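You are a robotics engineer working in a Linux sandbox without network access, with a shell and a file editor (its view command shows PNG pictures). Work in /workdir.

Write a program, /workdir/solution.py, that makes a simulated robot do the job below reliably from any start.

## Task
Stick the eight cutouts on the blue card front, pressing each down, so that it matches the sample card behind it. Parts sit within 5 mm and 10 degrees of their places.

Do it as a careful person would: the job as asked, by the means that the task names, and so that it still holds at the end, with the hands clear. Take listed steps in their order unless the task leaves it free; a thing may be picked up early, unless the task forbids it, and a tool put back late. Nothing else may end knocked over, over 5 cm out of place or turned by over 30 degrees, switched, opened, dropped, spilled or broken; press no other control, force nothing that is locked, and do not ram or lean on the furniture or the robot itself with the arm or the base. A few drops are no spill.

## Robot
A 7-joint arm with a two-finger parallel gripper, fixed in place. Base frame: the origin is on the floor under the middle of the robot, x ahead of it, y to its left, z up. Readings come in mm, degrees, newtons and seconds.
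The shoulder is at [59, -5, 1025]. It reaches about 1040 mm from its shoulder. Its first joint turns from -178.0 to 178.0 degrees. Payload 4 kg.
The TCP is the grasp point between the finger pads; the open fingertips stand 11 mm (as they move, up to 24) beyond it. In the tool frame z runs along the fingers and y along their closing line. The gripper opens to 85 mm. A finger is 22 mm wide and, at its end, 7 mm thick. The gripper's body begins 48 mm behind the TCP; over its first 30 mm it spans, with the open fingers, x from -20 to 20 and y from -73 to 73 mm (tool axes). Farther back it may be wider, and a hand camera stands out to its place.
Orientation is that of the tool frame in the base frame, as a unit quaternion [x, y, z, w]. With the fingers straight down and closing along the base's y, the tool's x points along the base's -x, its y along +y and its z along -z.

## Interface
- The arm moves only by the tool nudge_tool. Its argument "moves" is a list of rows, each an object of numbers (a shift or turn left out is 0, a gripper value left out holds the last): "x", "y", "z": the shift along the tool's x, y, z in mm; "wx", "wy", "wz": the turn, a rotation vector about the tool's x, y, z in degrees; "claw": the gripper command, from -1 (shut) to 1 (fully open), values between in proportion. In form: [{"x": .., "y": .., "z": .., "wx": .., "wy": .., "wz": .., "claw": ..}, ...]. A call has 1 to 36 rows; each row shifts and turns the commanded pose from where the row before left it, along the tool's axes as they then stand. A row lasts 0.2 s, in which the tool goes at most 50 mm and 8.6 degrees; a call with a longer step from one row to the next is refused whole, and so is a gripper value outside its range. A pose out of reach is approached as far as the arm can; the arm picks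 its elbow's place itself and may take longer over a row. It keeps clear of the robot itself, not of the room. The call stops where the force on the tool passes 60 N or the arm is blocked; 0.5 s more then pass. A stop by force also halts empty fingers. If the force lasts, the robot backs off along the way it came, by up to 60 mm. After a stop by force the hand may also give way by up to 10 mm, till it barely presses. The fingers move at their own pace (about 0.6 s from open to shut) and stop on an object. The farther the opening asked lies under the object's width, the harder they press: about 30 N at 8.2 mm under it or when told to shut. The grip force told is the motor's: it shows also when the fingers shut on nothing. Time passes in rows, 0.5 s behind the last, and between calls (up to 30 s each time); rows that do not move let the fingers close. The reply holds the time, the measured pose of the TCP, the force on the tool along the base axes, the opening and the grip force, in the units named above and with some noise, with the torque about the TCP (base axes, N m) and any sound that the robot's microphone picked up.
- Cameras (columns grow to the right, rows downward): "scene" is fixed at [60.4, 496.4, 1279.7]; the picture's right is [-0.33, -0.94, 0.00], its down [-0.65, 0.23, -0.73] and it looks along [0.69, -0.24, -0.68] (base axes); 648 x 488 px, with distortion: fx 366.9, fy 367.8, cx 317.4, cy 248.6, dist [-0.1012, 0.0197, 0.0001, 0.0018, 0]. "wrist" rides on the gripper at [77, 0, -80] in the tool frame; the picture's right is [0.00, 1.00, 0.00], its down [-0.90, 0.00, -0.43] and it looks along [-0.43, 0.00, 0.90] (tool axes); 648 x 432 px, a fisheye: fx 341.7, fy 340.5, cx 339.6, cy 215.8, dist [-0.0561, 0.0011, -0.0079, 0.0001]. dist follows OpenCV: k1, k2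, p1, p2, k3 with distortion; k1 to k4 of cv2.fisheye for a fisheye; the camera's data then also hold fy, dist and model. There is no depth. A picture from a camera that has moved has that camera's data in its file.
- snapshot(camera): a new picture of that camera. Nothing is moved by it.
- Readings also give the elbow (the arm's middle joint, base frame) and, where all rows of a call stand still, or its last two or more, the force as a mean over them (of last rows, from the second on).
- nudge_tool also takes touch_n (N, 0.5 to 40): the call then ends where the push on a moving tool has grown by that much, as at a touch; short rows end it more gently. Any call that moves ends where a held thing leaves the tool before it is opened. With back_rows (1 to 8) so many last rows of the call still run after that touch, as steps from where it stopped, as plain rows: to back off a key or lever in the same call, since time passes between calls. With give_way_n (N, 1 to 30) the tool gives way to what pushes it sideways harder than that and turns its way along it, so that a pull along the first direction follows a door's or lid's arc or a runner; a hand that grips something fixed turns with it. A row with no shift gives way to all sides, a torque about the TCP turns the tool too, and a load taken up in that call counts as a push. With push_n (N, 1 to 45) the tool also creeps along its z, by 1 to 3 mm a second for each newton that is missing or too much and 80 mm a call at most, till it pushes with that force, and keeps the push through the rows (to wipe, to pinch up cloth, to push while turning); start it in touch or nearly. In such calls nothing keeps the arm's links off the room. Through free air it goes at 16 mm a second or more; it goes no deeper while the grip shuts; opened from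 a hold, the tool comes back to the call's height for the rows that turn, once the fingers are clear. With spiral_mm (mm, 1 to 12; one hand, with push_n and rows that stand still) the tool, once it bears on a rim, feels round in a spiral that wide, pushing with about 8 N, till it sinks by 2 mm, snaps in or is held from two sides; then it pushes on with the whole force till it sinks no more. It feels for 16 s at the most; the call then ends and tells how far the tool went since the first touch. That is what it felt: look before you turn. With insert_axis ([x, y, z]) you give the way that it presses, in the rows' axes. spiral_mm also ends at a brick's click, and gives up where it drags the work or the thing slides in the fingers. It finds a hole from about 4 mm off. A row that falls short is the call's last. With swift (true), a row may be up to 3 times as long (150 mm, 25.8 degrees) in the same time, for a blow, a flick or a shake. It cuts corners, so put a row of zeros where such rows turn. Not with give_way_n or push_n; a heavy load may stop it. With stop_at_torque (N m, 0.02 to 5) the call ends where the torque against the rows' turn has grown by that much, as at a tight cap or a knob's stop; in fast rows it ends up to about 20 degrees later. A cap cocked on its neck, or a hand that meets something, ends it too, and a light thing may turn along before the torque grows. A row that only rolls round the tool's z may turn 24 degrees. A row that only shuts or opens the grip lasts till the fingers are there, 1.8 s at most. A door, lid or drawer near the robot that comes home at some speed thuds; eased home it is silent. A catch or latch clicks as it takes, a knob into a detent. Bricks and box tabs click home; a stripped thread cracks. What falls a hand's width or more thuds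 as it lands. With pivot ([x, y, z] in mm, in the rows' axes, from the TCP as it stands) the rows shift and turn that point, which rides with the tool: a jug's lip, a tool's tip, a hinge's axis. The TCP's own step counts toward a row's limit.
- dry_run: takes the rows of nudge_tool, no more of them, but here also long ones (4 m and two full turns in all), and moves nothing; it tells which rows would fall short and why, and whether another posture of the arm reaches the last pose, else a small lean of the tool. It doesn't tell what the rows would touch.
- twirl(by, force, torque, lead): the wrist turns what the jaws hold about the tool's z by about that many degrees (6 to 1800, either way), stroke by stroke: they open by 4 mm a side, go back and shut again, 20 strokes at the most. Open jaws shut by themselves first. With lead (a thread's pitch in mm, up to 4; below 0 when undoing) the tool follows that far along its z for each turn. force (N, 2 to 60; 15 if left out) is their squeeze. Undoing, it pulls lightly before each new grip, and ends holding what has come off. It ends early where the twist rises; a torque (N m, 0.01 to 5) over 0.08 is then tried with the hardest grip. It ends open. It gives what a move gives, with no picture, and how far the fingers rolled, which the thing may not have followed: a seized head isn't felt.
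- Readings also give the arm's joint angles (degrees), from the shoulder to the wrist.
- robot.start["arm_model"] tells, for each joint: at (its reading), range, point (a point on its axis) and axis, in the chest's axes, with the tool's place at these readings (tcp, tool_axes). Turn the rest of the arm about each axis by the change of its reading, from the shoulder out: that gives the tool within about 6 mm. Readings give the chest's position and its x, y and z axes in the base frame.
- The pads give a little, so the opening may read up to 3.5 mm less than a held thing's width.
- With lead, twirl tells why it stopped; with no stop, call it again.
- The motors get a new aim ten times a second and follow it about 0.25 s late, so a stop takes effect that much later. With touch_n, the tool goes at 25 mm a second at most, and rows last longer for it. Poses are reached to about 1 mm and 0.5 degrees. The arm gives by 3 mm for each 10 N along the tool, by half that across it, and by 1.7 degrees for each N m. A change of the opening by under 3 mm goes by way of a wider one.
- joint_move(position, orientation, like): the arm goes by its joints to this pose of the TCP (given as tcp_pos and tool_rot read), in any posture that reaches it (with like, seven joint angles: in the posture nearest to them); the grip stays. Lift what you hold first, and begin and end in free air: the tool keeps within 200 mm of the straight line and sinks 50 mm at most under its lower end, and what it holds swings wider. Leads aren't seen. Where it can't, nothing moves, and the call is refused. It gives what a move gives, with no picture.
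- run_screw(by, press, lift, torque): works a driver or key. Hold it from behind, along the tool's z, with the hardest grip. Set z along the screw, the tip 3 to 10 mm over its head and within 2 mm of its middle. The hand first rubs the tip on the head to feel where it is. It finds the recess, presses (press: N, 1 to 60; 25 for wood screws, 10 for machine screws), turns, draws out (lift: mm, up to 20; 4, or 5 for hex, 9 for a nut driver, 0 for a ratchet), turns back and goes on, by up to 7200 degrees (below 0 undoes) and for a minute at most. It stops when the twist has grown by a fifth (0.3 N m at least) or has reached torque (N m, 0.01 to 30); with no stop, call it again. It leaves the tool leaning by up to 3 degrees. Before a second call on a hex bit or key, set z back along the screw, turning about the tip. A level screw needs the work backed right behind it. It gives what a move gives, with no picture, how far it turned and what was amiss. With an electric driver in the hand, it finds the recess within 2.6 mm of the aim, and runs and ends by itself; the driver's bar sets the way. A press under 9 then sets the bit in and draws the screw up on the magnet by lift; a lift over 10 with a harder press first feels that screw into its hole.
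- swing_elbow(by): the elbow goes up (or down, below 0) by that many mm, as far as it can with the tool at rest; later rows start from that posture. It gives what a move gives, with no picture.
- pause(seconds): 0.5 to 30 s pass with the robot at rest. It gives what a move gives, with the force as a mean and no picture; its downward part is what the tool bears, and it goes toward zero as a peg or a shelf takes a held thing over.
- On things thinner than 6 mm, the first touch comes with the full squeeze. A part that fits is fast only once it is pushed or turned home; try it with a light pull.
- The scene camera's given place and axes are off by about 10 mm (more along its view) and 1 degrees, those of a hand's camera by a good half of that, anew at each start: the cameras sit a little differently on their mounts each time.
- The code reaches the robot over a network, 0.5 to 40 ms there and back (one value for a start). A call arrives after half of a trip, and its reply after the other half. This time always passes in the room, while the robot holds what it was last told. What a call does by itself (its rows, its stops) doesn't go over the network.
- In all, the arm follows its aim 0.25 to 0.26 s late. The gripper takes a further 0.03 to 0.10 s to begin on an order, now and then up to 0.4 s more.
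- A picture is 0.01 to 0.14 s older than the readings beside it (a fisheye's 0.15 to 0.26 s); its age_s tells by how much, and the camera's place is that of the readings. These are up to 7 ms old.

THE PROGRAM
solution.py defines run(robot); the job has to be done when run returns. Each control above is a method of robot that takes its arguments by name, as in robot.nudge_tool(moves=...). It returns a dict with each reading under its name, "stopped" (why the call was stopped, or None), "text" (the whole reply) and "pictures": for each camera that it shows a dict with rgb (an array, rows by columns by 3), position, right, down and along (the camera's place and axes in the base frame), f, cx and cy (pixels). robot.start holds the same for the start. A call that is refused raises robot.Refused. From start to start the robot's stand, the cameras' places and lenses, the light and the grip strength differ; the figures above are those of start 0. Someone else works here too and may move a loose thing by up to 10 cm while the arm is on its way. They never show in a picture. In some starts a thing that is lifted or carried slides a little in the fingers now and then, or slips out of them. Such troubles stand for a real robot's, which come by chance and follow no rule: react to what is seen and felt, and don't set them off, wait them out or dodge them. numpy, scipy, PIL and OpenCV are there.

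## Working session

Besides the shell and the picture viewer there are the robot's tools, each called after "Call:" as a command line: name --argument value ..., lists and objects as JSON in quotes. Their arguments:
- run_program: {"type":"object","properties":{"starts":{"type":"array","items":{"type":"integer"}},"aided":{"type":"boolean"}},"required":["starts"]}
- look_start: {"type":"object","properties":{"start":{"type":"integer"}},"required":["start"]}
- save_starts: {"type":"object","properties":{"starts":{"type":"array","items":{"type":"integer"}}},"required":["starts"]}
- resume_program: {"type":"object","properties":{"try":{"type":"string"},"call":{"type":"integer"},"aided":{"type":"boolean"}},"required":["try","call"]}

Start 0 reads:
time: 0.0
tcp_pos: [439.8, 168.9, 1005.8]
tool_rot: [0.0, 1.0, 0.0, 0.0]
ft_force: [0.1, -0.4, 0.0]
moment: [0.02, -0.02, 0.01]
gripper_width: 85.3
finger_force: 0.2
joint angles: [-7.1, 22.4, -43.7, 93.0, 16.2, 71.1, 140.3]
elbow: [214.8, -24.5, 1415.5]
chest position: [0.0, -0.0, 1024.9]
chest axes: [[1.0, 0.0, 0.0], [0.0, 1.0, 0.0], [0.0, 0.0, 1.0]]
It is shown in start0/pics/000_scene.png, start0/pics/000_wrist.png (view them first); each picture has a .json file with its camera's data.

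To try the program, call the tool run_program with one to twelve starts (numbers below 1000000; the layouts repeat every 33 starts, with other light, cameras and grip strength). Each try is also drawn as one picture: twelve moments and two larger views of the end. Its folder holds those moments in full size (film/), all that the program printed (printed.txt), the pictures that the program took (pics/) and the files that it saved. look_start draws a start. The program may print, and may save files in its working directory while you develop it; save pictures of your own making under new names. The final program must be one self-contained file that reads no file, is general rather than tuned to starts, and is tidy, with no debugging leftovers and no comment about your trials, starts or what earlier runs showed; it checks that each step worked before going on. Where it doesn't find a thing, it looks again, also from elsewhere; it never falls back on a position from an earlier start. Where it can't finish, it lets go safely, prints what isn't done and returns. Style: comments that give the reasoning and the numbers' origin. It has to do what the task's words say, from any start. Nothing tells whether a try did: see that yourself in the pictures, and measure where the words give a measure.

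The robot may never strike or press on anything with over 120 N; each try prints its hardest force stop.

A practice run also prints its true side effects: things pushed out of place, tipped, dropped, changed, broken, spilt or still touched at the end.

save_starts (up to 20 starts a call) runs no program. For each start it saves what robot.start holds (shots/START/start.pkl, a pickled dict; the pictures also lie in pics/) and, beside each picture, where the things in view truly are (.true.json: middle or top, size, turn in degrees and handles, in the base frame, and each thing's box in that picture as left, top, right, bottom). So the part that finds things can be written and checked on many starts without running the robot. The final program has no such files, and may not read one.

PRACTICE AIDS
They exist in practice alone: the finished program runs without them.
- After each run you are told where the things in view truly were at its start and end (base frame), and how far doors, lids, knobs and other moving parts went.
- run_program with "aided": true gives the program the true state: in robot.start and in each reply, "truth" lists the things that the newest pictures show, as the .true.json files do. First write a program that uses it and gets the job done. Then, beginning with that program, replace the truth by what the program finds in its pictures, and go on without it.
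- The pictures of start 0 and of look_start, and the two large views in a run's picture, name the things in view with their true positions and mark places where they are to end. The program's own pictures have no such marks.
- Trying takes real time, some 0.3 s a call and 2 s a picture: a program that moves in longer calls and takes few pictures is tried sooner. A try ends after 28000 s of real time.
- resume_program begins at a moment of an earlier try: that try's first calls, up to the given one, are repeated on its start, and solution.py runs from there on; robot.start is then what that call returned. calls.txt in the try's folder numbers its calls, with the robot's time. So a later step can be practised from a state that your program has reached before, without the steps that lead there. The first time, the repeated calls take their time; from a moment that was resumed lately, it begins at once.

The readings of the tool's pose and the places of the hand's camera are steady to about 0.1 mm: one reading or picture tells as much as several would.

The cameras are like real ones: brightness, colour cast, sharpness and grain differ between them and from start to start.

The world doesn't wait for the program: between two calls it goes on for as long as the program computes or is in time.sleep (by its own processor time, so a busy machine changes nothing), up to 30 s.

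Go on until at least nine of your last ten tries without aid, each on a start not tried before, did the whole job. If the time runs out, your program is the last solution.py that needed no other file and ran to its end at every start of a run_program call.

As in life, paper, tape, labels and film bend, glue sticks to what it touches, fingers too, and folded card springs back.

```bash
cd /workdir; ls -laR . | head -50; cat start0/pics/*.json; nproc; python3 -c "import cv2, scipy, numpy; print(cv2.__version__, scipy.__version__, numpy.__version__)"
```

```text
.:
total 16
drwxr-xr-x  4 agent agent 4096 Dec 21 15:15 .
drwxr-xr-x 22 root  root  4096 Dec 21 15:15 ..
drwxr-xr-x  2 agent agent 4096 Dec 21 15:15 pics
drwxr-xr-x  3 agent agent 4096 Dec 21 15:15 start0

./pics:
total 8
drwxr-xr-x 2 agent agent 4096 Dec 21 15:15 .
drwxr-xr-x 4 agent agent 4096 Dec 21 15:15 ..

./start0:
total 12
drwxr-xr-x 3 agent agent 4096 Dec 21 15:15 .
drwxr-xr-x 4 agent agent 4096 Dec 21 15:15 ..
drwxr-xr-x 2 agent agent 4096 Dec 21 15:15 pics

./start0/pics:
total 768
drwxr-xr-x 2 agent agent   4096 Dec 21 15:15 .
drwxr-xr-x 3 agent agent   4096 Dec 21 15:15 ..
-rw-r--r-- 1 agent agent    273 Jan  1  1970 000_scene.json
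-rw-r--r-- 1 agent agent 392047 Jan  1  1970 000_scene.png
-rw-r--r-- 1 agent agent    269 Jan  1  1970 000_wrist.json
-rw-r--r-- 1 agent agent 374774 Jan  1  1970 000_wrist.png
{"position": [60.4, 496.4, 1279.7], "right": [-0.3305, -0.9438, 0.0], "down": [-0.6454, 0.226, -0.7296], "along": [0.6886, -0.2411, -0.6839], "f": 366.9, "cx": 317.4, "cy": 248.6, "fy": 367.8, "dist": [-0.1012, 0.0197, 0.0001, 0.0018, 0], "model": "radial", "age_s": 0.063}{"position": [363.0, 169.9, 1086.5], "right": [0.0007, 1.0, -0.0006], "down": [0.9024, -0.0004, 0.431], "along": [0.431, -0.0009, -0.9024], "f": 341.7, "cx": 339.6, "cy": 215.8, "fy": 340.5, "dist": [-0.0561, 0.0011, -0.0079, 0.0001], "model": "fisheye", "age_s": 0.24}2
4.12.0 1.16.1 2.3.5
```

View /workdir/start0/pics/000_scene.png

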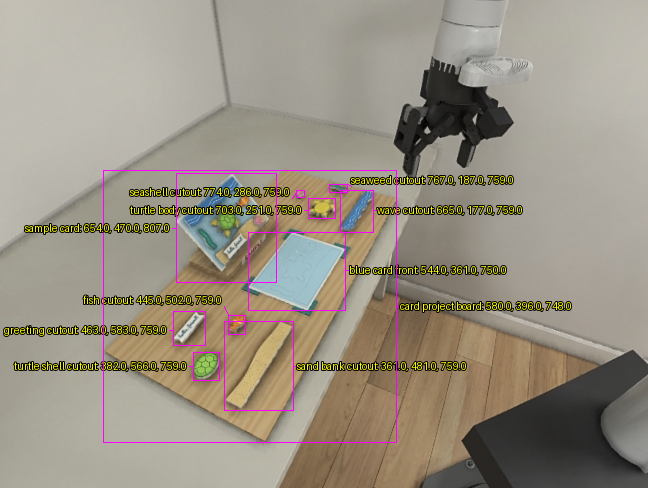

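View /workdir/start0/pics/000_wrist.png

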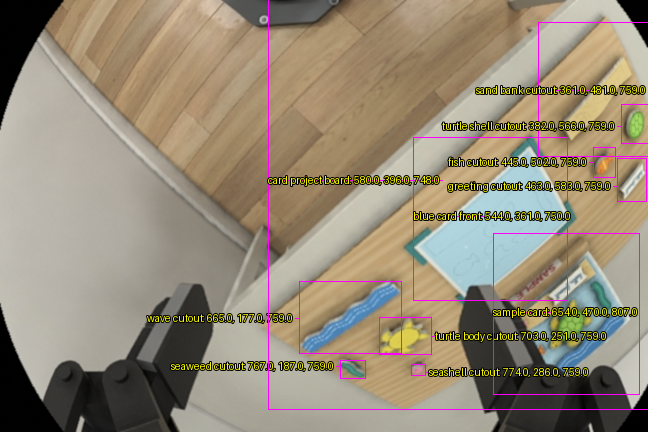

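Call:
save_starts --starts '[0,1,2,3,4,5,6,7,8,9,10,11,12,13,14,15,16,17,18,19]'

```text
shots/0: start.pkl, pics/000_scene.true.json, pics/000_wrist.true.json
shots/1: start.pkl, pics/000_scene.true.json, pics/000_wrist.true.json
shots/2: start.pkl, pics/000_scene.true.json, pics/000_wrist.true.json
shots/3: start.pkl, pics/000_scene.true.json, pics/000_wrist.true.json
shots/4: start.pkl, pics/000_scene.true.json, pics/000_wrist.true.json
shots/5: start.pkl, pics/000_scene.true.json, pics/000_wrist.true.json
shots/6: start.pkl, pics/000_scene.true.json, pics/000_wrist.true.json
shots/7: start.pkl, pics/000_scene.true.json, pics/000_wrist.true.json
shots/8: start.pkl, pics/000_scene.true.json, pics/000_wrist.true.json
shots/9: start.pkl, pics/000_scene.true.json, pics/000_wrist.true.json
shots/10: start.pkl, pics/000_scene.true.json, pics/000_wrist.true.json
shots/11: start.pkl, pics/000_scene.true.json, pics/000_wrist.true.json
shots/12: start.pkl, pics/000_scene.true.json, pics/000_wrist.true.json
shots/13: start.pkl, pics/000_scene.true.json, pics/000_wrist.true.json
shots/14: start.pkl, pics/000_scene.true.json, pics/000_wrist.true.json
shots/15: start.pkl, pics/000_scene.true.json, pics/000_wrist.true.json
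shots/16: start.pkl, pics/000_scene.true.json, pics/000_wrist.true.json
shots/17: start.pkl, pics/000_scene.true.json, pics/000_wrist.true.json
shots/18: start.pkl, pics/000_scene.true.json, pics/000_wrist.true.json
shots/19: start.pkl, pics/000_scene.true.json, pics/000_wrist.true.json
```

Call:
look_start --start 1

```text
time: 0.0
tcp_pos: [263.2, 376.9, 1059.7]
tool_rot: [0.0, 1.0, 0.0, 0.0]
ft_force: [0.2, 0.1, -0.2]
moment: [0.0, -0.01, 0.0]
gripper_width: 85.2
finger_force: 0.1
joint angles: [60.0, 16.6, -2.1, 84.3, 0.6, 79.1, 117.9]
elbow: [122.6, 101.9, 1428.1]
chest position: [0.1, -0.1, 1024.7]
chest axes: [[1.0, 0.0, 0.0], [0.0, 1.0, 0.0], [0.0, 0.0, 1.0]]
pictures: runs/002_start1/pics/000_scene.png, runs/002_start1/pics/000_wrist.png
```

```bash
cd /workdir; ls -R shots/0 runs; cat shots/0/pics/000_scene.true.json; echo; cat shots/0/pics/000_wrist.true.json; python3 -c "
import pickle
s=pickle.load(open('shots/0/start.pkl','rb'))
for k,v in s.items():
    if k=='pictures':
        for c,p in v.items(): print(c,{a:(b if a!='rgb' else b.shape) for a,b in p.items()})
    else: print(k,v)
"
```

```text
runs:
002_start1

runs/002_start1:
pics

runs/002_start1/pics:
000_scene.json
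000_scene.png
000_wrist.json
000_wrist.png

shots/0:
pics
start.pkl

shots/0/pics:
000_scene.json
000_scene.png
000_scene.true.json
000_wrist.json
000_wrist.png
000_wrist.true.json
{"time_s": 0.0, "things": [{"name": "sand bank cutout", "centre": [361.0, 481.0, 759.0], "size": [156.0, 28.0, 6.0], "yaw": -45.0, "tilt": 0, "foot_top_z": [756.0, 762.0], "box": [224, 321, 293, 410]}, {"name": "wave cutout", "centre": [665.0, 177.0, 759.0], "size": [156.0, 24.0, 6.0], "yaw": -45.0, "tilt": 0, "foot_top_z": [756.0, 762.0], "box": [340, 190, 373, 232]}, {"name": "turtle body cutout", "centre": [703.0, 251.0, 759.0], "size": [72.0, 57.0, 6.0], "yaw": -45.0, "tilt": 0, "foot_top_z": [756.0, 762.0], "box": [308, 198, 335, 218]}, {"name": "seaweed cutout", "centre": [767.0, 187.0, 759.0], "size": [16.0, 49.0, 6.0], "yaw": -45.0, "tilt": 0, "foot_top_z": [756.0, 762.0], "box": [329, 184, 347, 192]}, {"name": "fish cutout", "centre": [445.0, 502.0, 759.0], "size": [34.0, 19.0, 6.0], "yaw": -45.0, "tilt": 0, "foot_top_z": [756.0, 762.0], "box": [228, 315, 245, 334]}, {"name": "turtle shell cutout", "centre": [382.0, 566.0, 759.0], "size": [46.0, 36.0, 6.0], "yaw": -45.0, "tilt": 0, "foot_top_z": [756.0, 762.0], "box": [193, 352, 219, 380]}, {"name": "greeting cutout", "centre": [463.0, 583.0, 759.0], "size": [62.0, 18.0, 6.0], "yaw": -45.0, "tilt": 0, "foot_top_z": [756.0, 762.0], "box": [173, 311, 205, 345]}, {"name": "seashell cutout", "centre": [774.0, 286.0, 759.0], "size": [20.0, 18.0, 6.0], "yaw": -45.0, "tilt": 0, "foot_top_z": [756.0, 762.0], "box": [296, 190, 304, 197]}, {"name": "blue card front", "centre": [544.0, 361.0, 750.0], "size": [178.0, 127.0, 2.0], "yaw": -45.0, "tilt": 0, "foot_top_z": [749.0, 751.0], "box": [248, 232, 345, 310]}, {"name": "card project board", "centre":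 [580.0, 396.0, 748.0], "size": [630.0, 320.0, 16.0], "yaw": -45.0, "tilt": 0, "foot_top_z": [740.0, 756.0], "box": [103, 170, 396, 442]}, {"name": "sample card", "centre": [654.0, 470.0, 807.0], "size": [184.0, 99.0, 117.0], "yaw": -45.0, "tilt": 0, "foot_top_z": [749.0, 866.0], "box": [176, 173, 276, 282]}]}
{"time_s": 0.0, "things": [{"name": "sand bank cutout", "centre": [361.0, 481.0, 759.0], "size": [156.0, 28.0, 6.0], "yaw": -45.0, "tilt": 0, "foot_top_z": [756.0, 762.0], "box": [538, 22, 648, 156]}, {"name": "wave cutout", "centre": [665.0, 177.0, 759.0], "size": [156.0, 24.0, 6.0], "yaw": -45.0, "tilt": 0, "foot_top_z": [756.0, 762.0], "box": [299, 281, 401, 353]}, {"name": "turtle body cutout", "centre": [703.0, 251.0, 759.0], "size": [72.0, 57.0, 6.0], "yaw": -45.0, "tilt": 0, "foot_top_z": [756.0, 762.0], "box": [379, 317, 431, 354]}, {"name": "seaweed cutout", "centre": [767.0, 187.0, 759.0], "size": [16.0, 49.0, 6.0], "yaw": -45.0, "tilt": 0, "foot_top_z": [756.0, 762.0], "box": [340, 360, 365, 378]}, {"name": "fish cutout", "centre": [445.0, 502.0, 759.0], "size": [34.0, 19.0, 6.0], "yaw": -45.0, "tilt": 0, "foot_top_z": [756.0, 762.0], "box": [593, 147, 615, 177]}, {"name": "turtle shell cutout", "centre": [382.0, 566.0, 759.0], "size": [46.0, 36.0, 6.0], "yaw": -45.0, "tilt": 0, "foot_top_z": [756.0, 762.0], "box": [621, 104, 648, 143]}, {"name": "greeting cutout", "centre": [463.0, 583.0, 759.0], "size": [62.0, 18.0, 6.0], "yaw": -45.0, "tilt": 0, "foot_top_z": [756.0, 762.0], "box": [617, 158, 646, 201]}, {"name": "seashell cutout", "centre": [774.0, 286.0, 759.0], "size": [20.0, 18.0, 6.0], "yaw": -45.0, "tilt": 0, "foot_top_z": [756.0, 762.0], "box": [411, 364, 425, 375]}, {"name": "blue card front", "centre": [544.0, 361.0, 750.0], "size": [178.0, 127.0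, 2.0], "yaw": -45.0, "tilt": 0, "foot_top_z": [749.0, 751.0], "box": [413, 137, 567, 300]}, {"name": "card project board", "centre": [580.0, 396.0, 748.0], "size": [630.0, 320.0, 16.0], "yaw": -45.0, "tilt": 0, "foot_top_z": [740.0, 756.0], "box": [268, -45, 652, 409]}, {"name": "sample card", "centre": [654.0, 470.0, 807.0], "size": [184.0, 99.0, 117.0], "yaw": -45.0, "tilt": 0, "foot_top_z": [749.0, 866.0], "box": [493, 233, 639, 394]}]}stopped None
text time: 0.0
tcp_pos: [439.8, 168.9, 1005.8]
tool_rot: [0.0, 1.0, 0.0, 0.0]
ft_force: [0.1, -0.4, 0.0]
moment: [0.02, -0.02, 0.01]
gripper_width: 85.3
finger_force: 0.2
joint angles: [-7.1, 22.4, -43.7, 93.0, 16.2, 71.1, 140.3]
elbow: [214.8, -24.5, 1415.5]
chest position: [0.0, -0.0, 1024.9]
chest axes: [[1.0, 0.0, 0.0], [0.0, 1.0, 0.0], [0.0, 0.0, 1.0]]
time 0.0
tcp_pos [439.8, 168.9, 1005.8]
tool_rot [0.0, 1.0, 0.0, 0.0]
ft_force [0.1, -0.4, 0.0]
moment [0.02, -0.02, 0.01]
gripper_width 85.3
finger_force 0.2
joint angles [-7.1, 22.4, -43.7, 93.0, 16.2, 71.1, 140.3]
elbow [214.8, -24.5, 1415.5]
chest position [0.0, -0.0, 1024.9]
chest axes [[1.0, 0.0, 0.0], [0.0, 1.0, 0.0], [0.0, 0.0, 1.0]]
scene {'position': array([  60.4,  496.4, 1279.7]), 'right': array([-0.3305, -0.9438,  0.    ]), 'down': array([-0.6454,  0.226 , -0.7296]), 'along': array([ 0.6886, -0.2411, -0.6839]), 'f': 366.9, 'cx': 317.4, 'cy': 248.6, 'fy': 367.8, 'dist': array([-1.012e-01,  1.970e-02,  1.000e-04,  1.800e-03,  0.000e+00]), 'model': 'radial', 'age_s': 0.063, 'rgb': (488, 648, 3)}
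wrist {'position': array([ 363. ,  169.9, 1086.5]), 'right': array([ 7.e-04,  1.e+00, -6.e-04]), 'down': array([ 9.024e-01, -4.000e-04,  4.310e-01]), 'along': array([ 4.310e-01, -9.000e-04, -9.024e-01]), 'f': 341.7, 'cx': 339.6, 'cy': 215.8, 'fy': 340.5, 'dist': array([-0.0561,  0.0011, -0.0079,  0.0001]), 'model': 'fisheye', 'age_s': 0.24, 'rgb': (432, 648, 3)}
arm_model {'at': [-7.1, 22.43, -43.65, 92.98, 16.17, 71.1, 140.33], 'range': [[-175.0, 175.0], [-126.0, 126.0], [-175.0, 175.0], [2.0, 145.0], [-175.0, 175.0], [-117.0, 117.0], [-175.0, 175.0]], 'point': [[60.0, 0.0, -128.4], [59.3, -5.3, 0.0], [138.2, -21.6, 194.5], [214.4, -26.4, 390.6], [362.8, 104.5, 324.8], [439.8, 168.6, 290.5], [439.7, 168.8, 123.0]], 'axis': [[0.0, 0.0, 1.0], [0.1237, 0.9923, 0.0], [-0.3787, 0.0472, -0.9243], [-0.5437, 0.7969, 0.2634], [-0.7283, -0.6039, 0.3238], [-0.6383, 0.7698, 0.0], [-0.0002, -0.0001, 1.0]], 'slides': [False, False, False, False, False, False, False], 'tcp': [439.7, 168.8, -19.0], 'tool_axes': [[-1.0, 0.0001, -0.0002], [0.0001, 1.0, 0.0001], [0.0002, 0.0001, -1.0]]}
```

View /workdir/runs/002_start1/pics/000_scene.png

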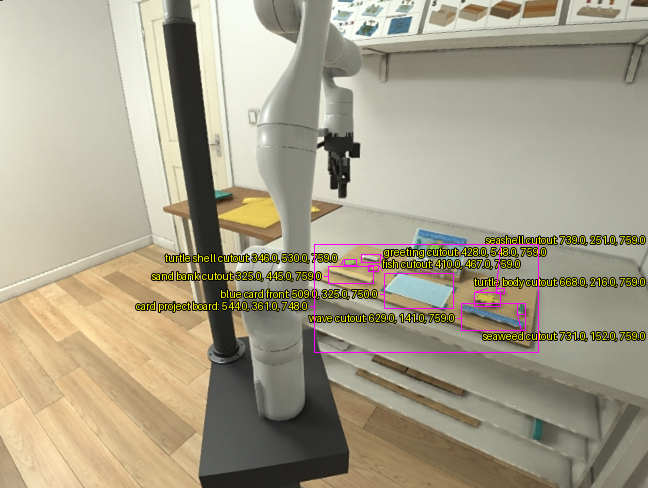

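View /workdir/runs/002_start1/pics/000_wrist.png

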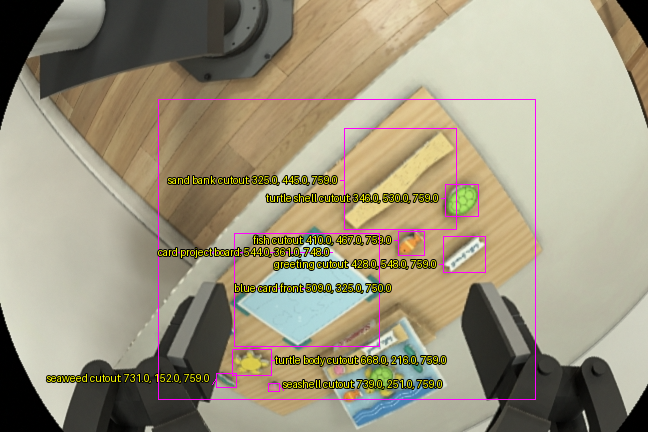

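Call:
save_starts --starts '[20,21,22,23,24,25,26,27,28,29,30,31,32,33,34,35,36,37,38,39]'

```text
shots/20: start.pkl, pics/000_scene.true.json, pics/000_wrist.true.json
shots/21: start.pkl, pics/000_scene.true.json, pics/000_wrist.true.json
shots/22: start.pkl, pics/000_scene.true.json, pics/000_wrist.true.json
shots/23: start.pkl, pics/000_scene.true.json, pics/000_wrist.true.json
shots/24: start.pkl, pics/000_scene.true.json, pics/000_wrist.true.json
shots/25: start.pkl, pics/000_scene.true.json, pics/000_wrist.true.json
shots/26: start.pkl, pics/000_scene.true.json, pics/000_wrist.true.json
shots/27: start.pkl, pics/000_scene.true.json, pics/000_wrist.true.json
shots/28: start.pkl, pics/000_scene.true.json, pics/000_wrist.true.json
shots/29: start.pkl, pics/000_scene.true.json, pics/000_wrist.true.json
shots/30: start.pkl, pics/000_scene.true.json, pics/000_wrist.true.json
shots/31: start.pkl, pics/000_scene.true.json, pics/000_wrist.true.json
shots/32: start.pkl, pics/000_scene.true.json, pics/000_wrist.true.json
shots/33: start.pkl, pics/000_scene.true.json, pics/000_wrist.true.json
shots/34: start.pkl, pics/000_scene.true.json, pics/000_wrist.true.json
shots/35: start.pkl, pics/000_scene.true.json, pics/000_wrist.true.json
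shots/36: start.pkl, pics/000_scene.true.json, pics/000_wrist.true.json
shots/37: start.pkl, pics/000_scene.true.json, pics/000_wrist.true.json
shots/38: start.pkl, pics/000_scene.true.json, pics/000_wrist.true.json
shots/39: start.pkl, pics/000_scene.true.json, pics/000_wrist.true.json
```

```bash
cd /workdir; cat > tab.py <<'E'
import json,pickle,numpy as np,glob
for i in range(40):
    s=pickle.load(open(f'shots/{i}/start.pkl','rb'))
    T={}
    for c in ('scene','wrist'):
        for t in json.load(open(f'shots/{i}/pics/000_{c}.true.json'))['things']: T[t['name']]=t
    b=T['blue card front']; y=np.radians(b['yaw']); R=np.array([[np.cos(y),np.sin(y)],[-np.sin(y),np.cos(y)]])
    print(i,'tcp',s['tcp_pos'],s['tool_rot'],'card',b['centre'],b['yaw'],'sh',np.round(s['arm_model']['point'][1],0),s['chest position'],'cam',s['pictures']['scene']['position'])
    print('    ',' '.join(f"{n.split()[0][:4]+n.split()[1][:2]}:{np.round(R@(np.array(t['centre'][:2])-b['centre'][:2])).astype(int).tolist()},{t['yaw']-b['yaw']:.0f}" for n,t in T.items() if n!='blue card front'))
E
python3 tab.py
python3 - <<'E'
import cv2,numpy as np
for c in ('scene','wrist'):
  for k in range(2):
    ims=[cv2.resize(cv2.imread(f'/workdir/shots/{i}/pics/000_{c}.png'),None,fx=.6,fy=.6,interpolation=cv2.INTER_AREA) for i in range(k*20,k*20+20)]
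    cv2.imwrite(f'/workdir/pics/m_{c}{k}.png',np.vstack([np.hstack(ims[r*5:r*5+5]) for r in range(4)]))
E
```

```text
0 tcp [439.8, 168.9, 1005.8] [0.0, 1.0, 0.0, 0.0] card [544.0, 361.0, 750.0] -45.0 sh [59. -5.  0.] [0.0, -0.0, 1024.9] cam [  60.4  496.4 1279.7]
     sandba:[-214, -45],0 wavecu:[216, -45],0 turtbo:[190, 35],0 seawcu:[281, 35],0 fishcu:[-170, 30],0 turtsh:[-260, 30],0 greecu:[-214, 100],0 seascu:[216, 110],0 cardpr:[1, 50],0 sampca:[1, 155],0
1 tcp [263.2, 376.9, 1059.7] [0.0, 1.0, 0.0, 0.0] card [509.0, 325.0, 750.0] -45.0 sh [65. -3.  0.] [0.1, -0.1, 1024.7] cam [  52.5 -486.6 1283.6]
     sandba:[-215, -45],0 wavecu:[215, -45],0 turtbo:[190, 35],0 seawcu:[279, 35],0 fishcu:[-170, 30],0 turtsh:[-260, 30],0 greecu:[-215, 100],0 seascu:[215, 110],0 cardpr:[-1, 50],0
2 tcp [337.7, 312.0, 1077.5] [0.0, 1.0, 0.0, 0.0] card [474.0, 361.0, 750.0] -45.0 sh [64. -4.  0.] [-0.1, -0.2, 1024.7] cam [ 229.7 -489.3 1445.8]
     sandba:[-215, -45],0 wavecu:[215, -45],0 turtbo:[190, 34],0 seawcu:[280, 34],0 fishcu:[-170, 29],0 turtsh:[-260, 30],0 greecu:[-215, 99],0 seascu:[215, 109],0 cardpr:[0, 49],0 sampca:[0, 154],0
3 tcp [542.5, -36.1, 1000.1] [0.0, 1.0, 0.0, 0.001] card [474.0, 290.0, 750.0] -45.0 sh [62. -5.  0.] [0.0, 0.0, 1024.9] cam [ 407.1 -490.1 1281.2]
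     sandba:[-215, -45],0 wavecu:[215, -45],0 turtbo:[189, 35],0 seawcu:[280, 34],0 fishcu:[-171, 30],0 turtsh:[-260, 30],0 greecu:[-216, 100],0 seascu:[215, 109],0 cardpr:[0, 49],0Traceback (most recent call last):
  File "/workdir/tab.py", line 7, in <module>
    b=T['blue card front']; y=np.radians(b['yaw']); R=np.array([[np.cos(y),np.sin(y)],[-np.sin(y),np.cos(y)]])
      ~^^^^^^^^^^^^^^^^^^^
KeyError: 'blue card front'
```

```bash
cd /workdir; cat > tab.py <<'E'
import json,pickle,numpy as np,glob
for i in range(40):
    s=pickle.load(open(f'shots/{i}/start.pkl','rb'))
    T={}
    for c in ('scene','wrist'):
        for t in json.load(open(f'shots/{i}/pics/000_{c}.true.json'))['things']: T[t['name']]=t
    if 'blue card front' not in T:
        print(i,'tcp',s['tcp_pos'],'NO CARD',[(n,t['centre']) for n,t in T.items()]); continue
    b=T['blue card front']; y=np.radians(b['yaw']); R=np.array([[np.cos(y),np.sin(y)],[-np.sin(y),np.cos(y)]])
    print(i,'tcp',s['tcp_pos'],s['tool_rot'],'card',b['centre'],b['yaw'],'sh',s['chest position'][2],'cam',s['pictures']['scene']['position'])
    print('    ',' '.join(f"{n.split()[0][:4]+n.split()[1][:2]}:{np.round(R@(np.array(t['centre'][:2])-b['centre'][:2])).astype(int).tolist()},{t['yaw']-b['yaw']:.0f}" for n,t in T.items() if n!='blue card front'))
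E
python3 tab.py
```

```text
0 tcp [439.8, 168.9, 1005.8] [0.0, 1.0, 0.0, 0.0] card [544.0, 361.0, 750.0] -45.0 sh 1024.9 cam [  60.4  496.4 1279.7]
     sandba:[-214, -45],0 wavecu:[216, -45],0 turtbo:[190, 35],0 seawcu:[281, 35],0 fishcu:[-170, 30],0 turtsh:[-260, 30],0 greecu:[-214, 100],0 seascu:[216, 110],0 cardpr:[1, 50],0 sampca:[1, 155],0
1 tcp [263.2, 376.9, 1059.7] [0.0, 1.0, 0.0, 0.0] card [509.0, 325.0, 750.0] -45.0 sh 1024.7 cam [  52.5 -486.6 1283.6]
     sandba:[-215, -45],0 wavecu:[215, -45],0 turtbo:[190, 35],0 seawcu:[279, 35],0 fishcu:[-170, 30],0 turtsh:[-260, 30],0 greecu:[-215, 100],0 seascu:[215, 110],0 cardpr:[-1, 50],0
2 tcp [337.7, 312.0, 1077.5] [0.0, 1.0, 0.0, 0.0] card [474.0, 361.0, 750.0] -45.0 sh 1024.7 cam [ 229.7 -489.3 1445.8]
     sandba:[-215, -45],0 wavecu:[215, -45],0 turtbo:[190, 34],0 seawcu:[280, 34],0 fishcu:[-170, 29],0 turtsh:[-260, 30],0 greecu:[-215, 99],0 seascu:[215, 109],0 cardpr:[0, 49],0 sampca:[0, 154],0
3 tcp [542.5, -36.1, 1000.1] [0.0, 1.0, 0.0, 0.001] card [474.0, 290.0, 750.0] -45.0 sh 1024.9 cam [ 407.1 -490.1 1281.2]
     sandba:[-215, -45],0 wavecu:[215, -45],0 turtbo:[189, 35],0 seawcu:[280, 34],0 fishcu:[-171, 30],0 turtsh:[-260, 30],0 greecu:[-216, 100],0 seascu:[215, 109],0 cardpr:[0, 49],0
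4 tcp [316.3, 333.4, 1088.2] NO CARD [('sand bank cutout', [431.0, 339.0, 759.0]), ('wave cutout', [735.0, 35.0, 759.0]), ('turtle body cutout', [774.0, 110.0, 759.0]), ('seaweed cutout', [838.0, 46.0, 759.0]), ('fish cutout', [516.0, 361.0, 759.0]), ('turtle shell cutout', [453.0, 424.0, 759.0]), ('greeting cutout', [534.0, 442.0, 759.0]), ('seashell cutout', [845.0, 145.0, 759.0])]
5 tcp [335.6, 380.4, 1022.4] [0.0, 1.0, 0.001, 0.0] card [580.0, 325.0, 750.0] -45.0 sh 1024.9 cam [  50.5 -486.9 1442.4]
     sandba:[-215, -45],0 wavecu:[215, -45],0 turtbo:[190, 35],0 seawcu:[279, 35],0 fishcu:[-171, 30],0 turtsh:[-260, 30],0 greecu:[-215, 100],0 seascu:[214, 110],0 cardpr:[-1, 50],0 sampca:[0, 154],0
6 tcp [135.0, 439.6, 1062.7] NO CARD [('sand bank cutout', [396.0, 375.0, 759.0]), ('wave cutout', [700.0, 71.0, 759.0]), ('turtle body cutout', [739.0, 145.0, 759.0]), ('seaweed cutout', [802.0, 81.0, 759.0]), ('fish cutout', [480.0, 396.0, 759.0]), ('turtle shell cutout', [417.0, 460.0, 759.0]), ('greeting cutout', [499.0, 477.0, 759.0]), ('seashell cutout', [809.0, 180.0, 759.0])]
7 tcp [243.1, 404.3, 1032.0] [0.0, 1.0, 0.0, 0.0] card [544.0, 290.0, 750.0] -45.0 sh 1024.9 cam [ 401.2 -487.6 1441.5]
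     sandba:[-214, -45],0 wavecu:[216, -45],0 turtbo:[190, 35],0 seawcu:[281, 35],0 fishcu:[-170, 30],0 turtsh:[-260, 30],0 greecu:[-215, 100],0 seascu:[216, 110],0 cardpr:[1, 50],0
8 tcp [198.8, 414.5, 1079.6] NO CARD [('sand bank cutout', [361.0, 339.0, 759.0]), ('wave cutout', [665.0, 35.0, 759.0]), ('turtle body cutout', [703.0, 110.0, 759.0]), ('seaweed cutout', [767.0, 46.0, 759.0]), ('fish cutout', [445.0, 361.0, 759.0]), ('turtle shell cutout', [382.0, 424.0, 759.0]), ('greeting cutout', [463.0, 442.0, 759.0]), ('seashell cutout', [774.0, 145.0, 759.0])]
9 tcp [199.4, 414.3, 1079.0] NO CARD [('sand bank cutout', [361.0, 481.0, 759.0]), ('wave cutout', [665.0, 177.0, 759.0]), ('turtle body cutout', [703.0, 251.0, 759.0]), ('seaweed cutout', [767.0, 187.0, 759.0]), ('fish cutout', [445.0, 502.0, 759.0]), ('turtle shell cutout', [382.0, 566.0, 759.0]), ('greeting cutout', [463.0, 583.0, 759.0]), ('seashell cutout', [774.0, 286.0, 759.0])]
10 tcp [468.9, 275.0, 1059.4] [0.0, 1.0, 0.0, 0.0] card [509.0, 325.0, 750.0] -45.0 sh 1024.8 cam [  59.4  647.2 1438.6]
     sandba:[-215, -45],0 wavecu:[215, -45],0 turtbo:[190, 35],0 seawcu:[279, 35],0 fishcu:[-170, 30],0 turtsh:[-260, 30],0 greecu:[-215, 100],0 seascu:[215, 110],0 cardpr:[-1, 50],0 sampca:[0, 154],0
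11 tcp [190.4, 418.6, 1053.3] [0.0, 1.0, 0.0, 0.0] card [474.0, 361.0, 750.0] -45.0 sh 1024.8 cam [  57.9  643.5 1438.9]
     sandba:[-215, -45],0 wavecu:[215, -45],0 turtbo:[190, 34],0 seawcu:[280, 34],0 fishcu:[-170, 29],0 turtsh:[-260, 30],0 greecu:[-215, 99],0 seascu:[215, 109],0 cardpr:[0, 49],0
12 tcp [72.4, 453.7, 1033.5] NO CARD [('sand bank cutout', [290.0, 410.0, 759.0]), ('wave cutout', [594.0, 106.0, 759.0]), ('turtle body cutout', [632.0, 181.0, 759.0]), ('seaweed cutout', [696.0, 116.0, 759.0]), ('fish cutout', [374.0, 432.0, 759.0]), ('turtle shell cutout', [311.0, 495.0, 759.0]), ('greeting cutout', [392.0, 513.0, 759.0]), ('seashell cutout', [703.0, 215.0, 759.0])]
13 tcp [451.1, -135.4, 1034.1] NO CARD [('sand bank cutout', [431.0, 339.0, 759.0]), ('wave cutout', [735.0, 35.0, 759.0]), ('turtle body cutout', [774.0, 110.0, 759.0]), ('seaweed cutout', [838.0, 46.0, 759.0]), ('fish cutout', [516.0, 361.0, 759.0]), ('turtle shell cutout', [453.0, 424.0, 759.0]), ('greeting cutout', [534.0, 442.0, 759.0])]
14 tcp [362.1, 220.4, 1075.4] [0.0, 1.0, 0.0, 0.0] card [580.0, 325.0, 750.0] -45.0 sh 1024.8 cam [ 223.1  638.9 1280.2]
     sandba:[-215, -45],0 wavecu:[215, -45],0 turtbo:[190, 35],0 seawcu:[279, 35],0 fishcu:[-171, 30],0 turtsh:[-260, 30],0 greecu:[-215, 100],0 seascu:[214, 110],0 cardpr:[-1, 50],0
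15 tcp [221.9, 371.4, 1043.0] NO CARD [('sand bank cutout', [396.0, 375.0, 759.0]), ('wave cutout', [700.0, 71.0, 759.0]), ('turtle body cutout', [739.0, 145.0, 759.0]), ('seaweed cutout', [802.0, 81.0, 759.0]), ('fish cutout', [480.0, 396.0, 759.0]), ('turtle shell cutout', [417.0, 460.0, 759.0]), ('greeting cutout', [499.0, 477.0, 759.0]), ('seashell cutout', [809.0, 180.0, 759.0])]
16 tcp [200.1, 396.8, 1031.2] NO CARD [('sand bank cutout', [361.0, 410.0, 759.0]), ('wave cutout', [665.0, 106.0, 759.0]), ('turtle body cutout', [703.0, 181.0, 759.0]), ('seaweed cutout', [767.0, 116.0, 759.0]), ('fish cutout', [445.0, 432.0, 759.0]), ('turtle shell cutout', [382.0, 495.0, 759.0]), ('greeting cutout', [463.0, 513.0, 759.0]), ('seashell cutout', [774.0, 215.0, 759.0])]
17 tcp [359.9, 286.3, 1025.9] [0.0, 1.0, 0.0, 0.0] card [544.0, 219.0, 750.0] -45.0 sh 1024.7 cam [ 230.2 -490.9 1283.6]
     sandba:[-214, -45],0 wavecu:[216, -45],0 turtbo:[190, 35],0 seawcu:[280, 35],0 fishcu:[-170, 30],0 turtsh:[-260, 30],0 greecu:[-215, 100],0 seascu:[215, 110],0 cardpr:[0, 51],0 sampca:[1, 155],0
18 tcp [488.1, 239.3, 1039.0] [0.0, 1.0, 0.0, 0.001] card [509.0, 325.0, 750.0] -45.0 sh 1024.9 cam [  60.7  497.3 1279.7]
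     sandba:[-215, -45],0 wavecu:[215, -45],0 turtbo:[190, 35],0 seawcu:[279, 35],0 fishcu:[-170, 30],0 turtsh:[-260, 30],0 greecu:[-215, 100],0 seascu:[215, 110],0 cardpr:[-1, 50],0 sampca:[0, 154],0
19 tcp [446.0, -1.2, 1086.4] NO CARD [('sand bank cutout', [290.0, 481.0, 759.0]), ('wave cutout', [594.0, 177.0, 759.0]), ('turtle body cutout', [632.0, 251.0, 759.0]), ('seaweed cutout', [696.0, 187.0, 759.0]), ('fish cutout', [374.0, 502.0, 759.0]), ('turtle shell cutout', [311.0, 566.0, 759.0]), ('greeting cutout', [392.0, 583.0, 759.0]), ('seashell cutout', [703.0, 286.0, 759.0])]
20 tcp [79.1, 452.8, 1031.1] NO CARD [('sand bank cutout', [290.0, 410.0, 759.0]), ('wave cutout', [594.0, 106.0, 759.0]), ('turtle body cutout', [632.0, 181.0, 759.0]), ('seaweed cutout', [696.0, 116.0, 759.0]), ('fish cutout', [374.0, 432.0, 759.0]), ('turtle shell cutout', [311.0, 495.0, 759.0]), ('greeting cutout', [392.0, 513.0, 759.0]), ('seashell cutout', [703.0, 215.0, 759.0])]
21 tcp [307.3, 364.4, 1069.8] NO CARD [('sand bank cutout', [431.0, 339.0, 759.0]), ('wave cutout', [735.0, 35.0, 759.0]), ('turtle body cutout', [774.0, 110.0, 759.0]), ('seaweed cutout', [838.0, 46.0, 759.0]), ('fish cutout', [516.0, 361.0, 759.0]), ('turtle shell cutout', [453.0, 424.0, 759.0]), ('greeting cutout', [534.0, 442.0, 759.0]), ('seashell cutout', [845.0, 145.0, 759.0])]
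22 tcp [459.7, -3.8, 1048.8] NO CARD [('sand bank cutout', [396.0, 445.0, 759.0]), ('wave cutout', [700.0, 141.0, 759.0]), ('turtle body cutout', [739.0, 216.0, 759.0]), ('seaweed cutout', [802.0, 152.0, 759.0]), ('fish cutout', [480.0, 467.0, 759.0]), ('turtle shell cutout', [417.0, 530.0, 759.0]), ('greeting cutout', [499.0, 548.0, 759.0]), ('seashell cutout', [809.0, 251.0, 759.0])]
23 tcp [452.4, -82.1, 1040.2] NO CARD [('sand bank cutout', [396.0, 375.0, 759.0]), ('wave cutout', [700.0, 71.0, 759.0]), ('turtle body cutout', [739.0, 145.0, 759.0]), ('seaweed cutout', [802.0, 81.0, 759.0]), ('fish cutout', [480.0, 396.0, 759.0]), ('turtle shell cutout', [417.0, 460.0, 759.0]), ('greeting cutout', [499.0, 477.0, 759.0]), ('seashell cutout', [809.0, 180.0, 759.0])]
24 tcp [271.0, 371.4, 1057.7] [0.0, 1.0, 0.0, 0.0] card [544.0, 290.0, 750.0] -45.0 sh 1024.8 cam [ 396.7 -487.7 1441.9]
     sandba:[-214, -45],0 wavecu:[216, -45],0 turtbo:[190, 35],0 seawcu:[281, 35],0 fishcu:[-170, 30],0 turtsh:[-260, 30],0 greecu:[-215, 100],0 seascu:[216, 110],0 cardpr:[1, 50],0
25 tcp [541.6, 43.7, 998.4] [0.0, 1.0, 0.0, 0.0] card [544.0, 219.0, 750.0] -45.0 sh 1024.8 cam [  59.9  495.2 1439.7]
     sandba:[-214, -45],0 wavecu:[216, -45],0 turtbo:[190, 35],0 seawcu:[280, 35],0 fishcu:[-170, 30],0 turtsh:[-260, 30],0 greecu:[-215, 100],0 seascu:[215, 110],0 cardpr:[0, 51],0 sampca:[1, 155],0
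26 tcp [447.7, 105.6, 1091.3] [0.0, 1.0, 0.0, 0.0] card [580.0, 325.0, 750.0] -45.0 sh 1024.8 cam [  64.   497.  1279.2]
     sandba:[-215, -45],0 wavecu:[215, -45],0 turtbo:[190, 35],0 seawcu:[279, 35],0 fishcu:[-171, 30],0 turtsh:[-260, 30],0 greecu:[-215, 100],0 seascu:[214, 110],0
27 tcp [461.1, 21.9, 1084.7] [0.0, 1.0, 0.0, 0.0] card [580.0, 255.0, 750.0] -45.0 sh 1024.8 cam [  56.2  491.5 1439.2]
     sandba:[-215, -45],0 wavecu:[215, -45],0 turtbo:[190, 35],0 seawcu:[280, 34],0 fishcu:[-170, 29],0 turtsh:[-260, 30],0 greecu:[-214, 100],0 seascu:[215, 109],0
28 tcp [537.9, 76.4, 985.3] [0.0, 1.0, 0.0, 0.0] card [544.0, 290.0, 750.0] -45.0 sh 1024.9 cam [ 405.3  641.5 1278.8]
     sandba:[-214, -45],0 wavecu:[216, -45],0 turtbo:[190, 35],0 seawcu:[281, 35],0 fishcu:[-170, 30],0 turtsh:[-260, 30],0 greecu:[-215, 100],0 seascu:[216, 110],0 cardpr:[1, 50],0 sampca:[1, 155],0
29 tcp [325.5, 324.7, 1080.7] [0.0, 1.0, 0.0, 0.0] card [544.0, 219.0, 750.0] -45.0 sh 1025.1 cam [ 406.8 -491.6 1439.5]
     sandba:[-214, -45],0 wavecu:[216, -45],0 turtbo:[190, 35],0 seawcu:[280, 35],0 fishcu:[-170, 30],0 turtsh:[-260, 30],0 greecu:[-215, 100],0 seascu:[215, 110],0 cardpr:[0, 51],0 sampca:[1, 155],0
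30 tcp [91.6, 364.9, 1083.1] NO CARD [('sand bank cutout', [396.0, 375.0, 759.0]), ('wave cutout', [700.0, 71.0, 759.0]), ('turtle body cutout', [739.0, 145.0, 759.0]), ('seaweed cutout', [802.0, 81.0, 759.0]), ('fish cutout', [480.0, 396.0, 759.0]), ('turtle shell cutout', [417.0, 460.0, 759.0]), ('greeting cutout', [499.0, 477.0, 759.0]), ('seashell cutout', [809.0, 180.0, 759.0])]
31 tcp [459.8, -53.0, 1068.7] NO CARD [('sand bank cutout', [361.0, 410.0, 759.0]), ('wave cutout', [665.0, 106.0, 759.0]), ('turtle body cutout', [703.0, 181.0, 759.0]), ('seaweed cutout', [767.0, 116.0, 759.0]), ('fish cutout', [445.0, 432.0, 759.0]), ('turtle shell cutout', [382.0, 495.0, 759.0]), ('greeting cutout', [463.0, 513.0, 759.0]), ('seashell cutout', [774.0, 215.0, 759.0])]
32 tcp [330.9, 388.9, 985.1] [0.0, 1.0, 0.001, 0.0] card [544.0, 219.0, 750.0] -45.0 sh 1024.8 cam [ 228.1 -490.6 1281.4]
     sandba:[-214, -45],0 wavecu:[216, -45],0 turtbo:[190, 35],0 seawcu:[280, 35],0 fishcu:[-170, 30],0 turtsh:[-260, 30],0 greecu:[-215, 100],0 seascu:[215, 110],0 cardpr:[0, 51],0 sampca:[1, 155],0
33 tcp [462.0, 174.1, 1033.3] [0.0, 1.0, 0.0, 0.0] card [544.0, 361.0, 750.0] -45.0 sh 1024.7 cam [ 227.1  497.1 1437. ]
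     sandba:[-214, -45],0 wavecu:[216, -45],0 turtbo:[190, 35],0 seawcu:[281, 35],0 fishcu:[-170, 30],0 turtsh:[-260, 30],0 greecu:[-214, 100],0 seascu:[216, 110],0 cardpr:[1, 50],0 sampca:[1, 155],0
34 tcp [434.8, 105.9, 1009.9] [0.0, 1.0, 0.0, 0.001] card [509.0, 325.0, 750.0] -45.0 sh 1024.8 cam [ 222.8 -636.4 1284. ]
     sandba:[-215, -45],0 wavecu:[215, -45],0 turtbo:[190, 35],0 seawcu:[279, 35],0 fishcu:[-170, 30],0 turtsh:[-260, 30],0 greecu:[-215, 100],0 seascu:[215, 110],0 cardpr:[-1, 50],0 sampca:[0, 154],0
35 tcp [455.3, 281.5, 1001.3] [0.0, 1.0, 0.001, 0.0] card [474.0, 361.0, 750.0] -45.0 sh 1024.8 cam [ 219.1 -485.8 1284.9]
     sandba:[-215, -45],0 wavecu:[215, -45],0 turtbo:[190, 34],0 seawcu:[280, 34],0 fishcu:[-170, 29],0 turtsh:[-260, 30],0 greecu:[-215, 99],0 seascu:[215, 109],0 cardpr:[0, 49],0 sampca:[0, 154],0
36 tcp [443.2, 122.5, 1011.6] [0.0, 1.0, 0.0, 0.0] card [474.0, 290.0, 750.0] -45.0 sh 1024.8 cam [  58.6 -490.5 1282. ]
     sandba:[-215, -45],0 wavecu:[215, -45],0 turtbo:[189, 35],0 seawcu:[280, 34],0 fishcu:[-171, 30],0 turtsh:[-260, 30],0 greecu:[-216, 100],0 seascu:[215, 109],0 cardpr:[0, 49],0 sampca:[0, 154],0
37 tcp [280.1, 356.3, 1055.0] NO CARD [('sand bank cutout', [431.0, 339.0, 759.0]), ('wave cutout', [735.0, 35.0, 759.0]), ('turtle body cutout', [774.0, 110.0, 759.0]), ('seaweed cutout', [838.0, 46.0, 759.0]), ('fish cutout', [516.0, 361.0, 759.0]), ('turtle shell cutout', [453.0, 424.0, 759.0]), ('greeting cutout', [534.0, 442.0, 759.0]), ('seashell cutout', [845.0, 145.0, 759.0])]
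38 tcp [251.9, 384.9, 1058.0] NO CARD [('sand bank cutout', [396.0, 445.0, 759.0]), ('wave cutout', [700.0, 141.0, 759.0]), ('turtle body cutout', [739.0, 216.0, 759.0]), ('seaweed cutout', [802.0, 152.0, 759.0]), ('fish cutout', [480.0, 467.0, 759.0]), ('turtle shell cutout', [417.0, 530.0, 759.0]), ('greeting cutout', [499.0, 548.0, 759.0]), ('seashell cutout', [809.0, 251.0, 759.0])]
39 tcp [454.5, 69.1, 1084.3] [0.0, 1.0, 0.0, 0.0] card [580.0, 255.0, 750.0] -45.0 sh 1024.7 cam [  59.1  496.7 1438.4]
     sandba:[-215, -45],0 wavecu:[215, -45],0 turtbo:[190, 35],0 seawcu:[280, 34],0 fishcu:[-170, 29],0 turtsh:[-260, 30],0 greecu:[-214, 100],0 seascu:[215, 109],0 cardpr:[0, 49],0
```

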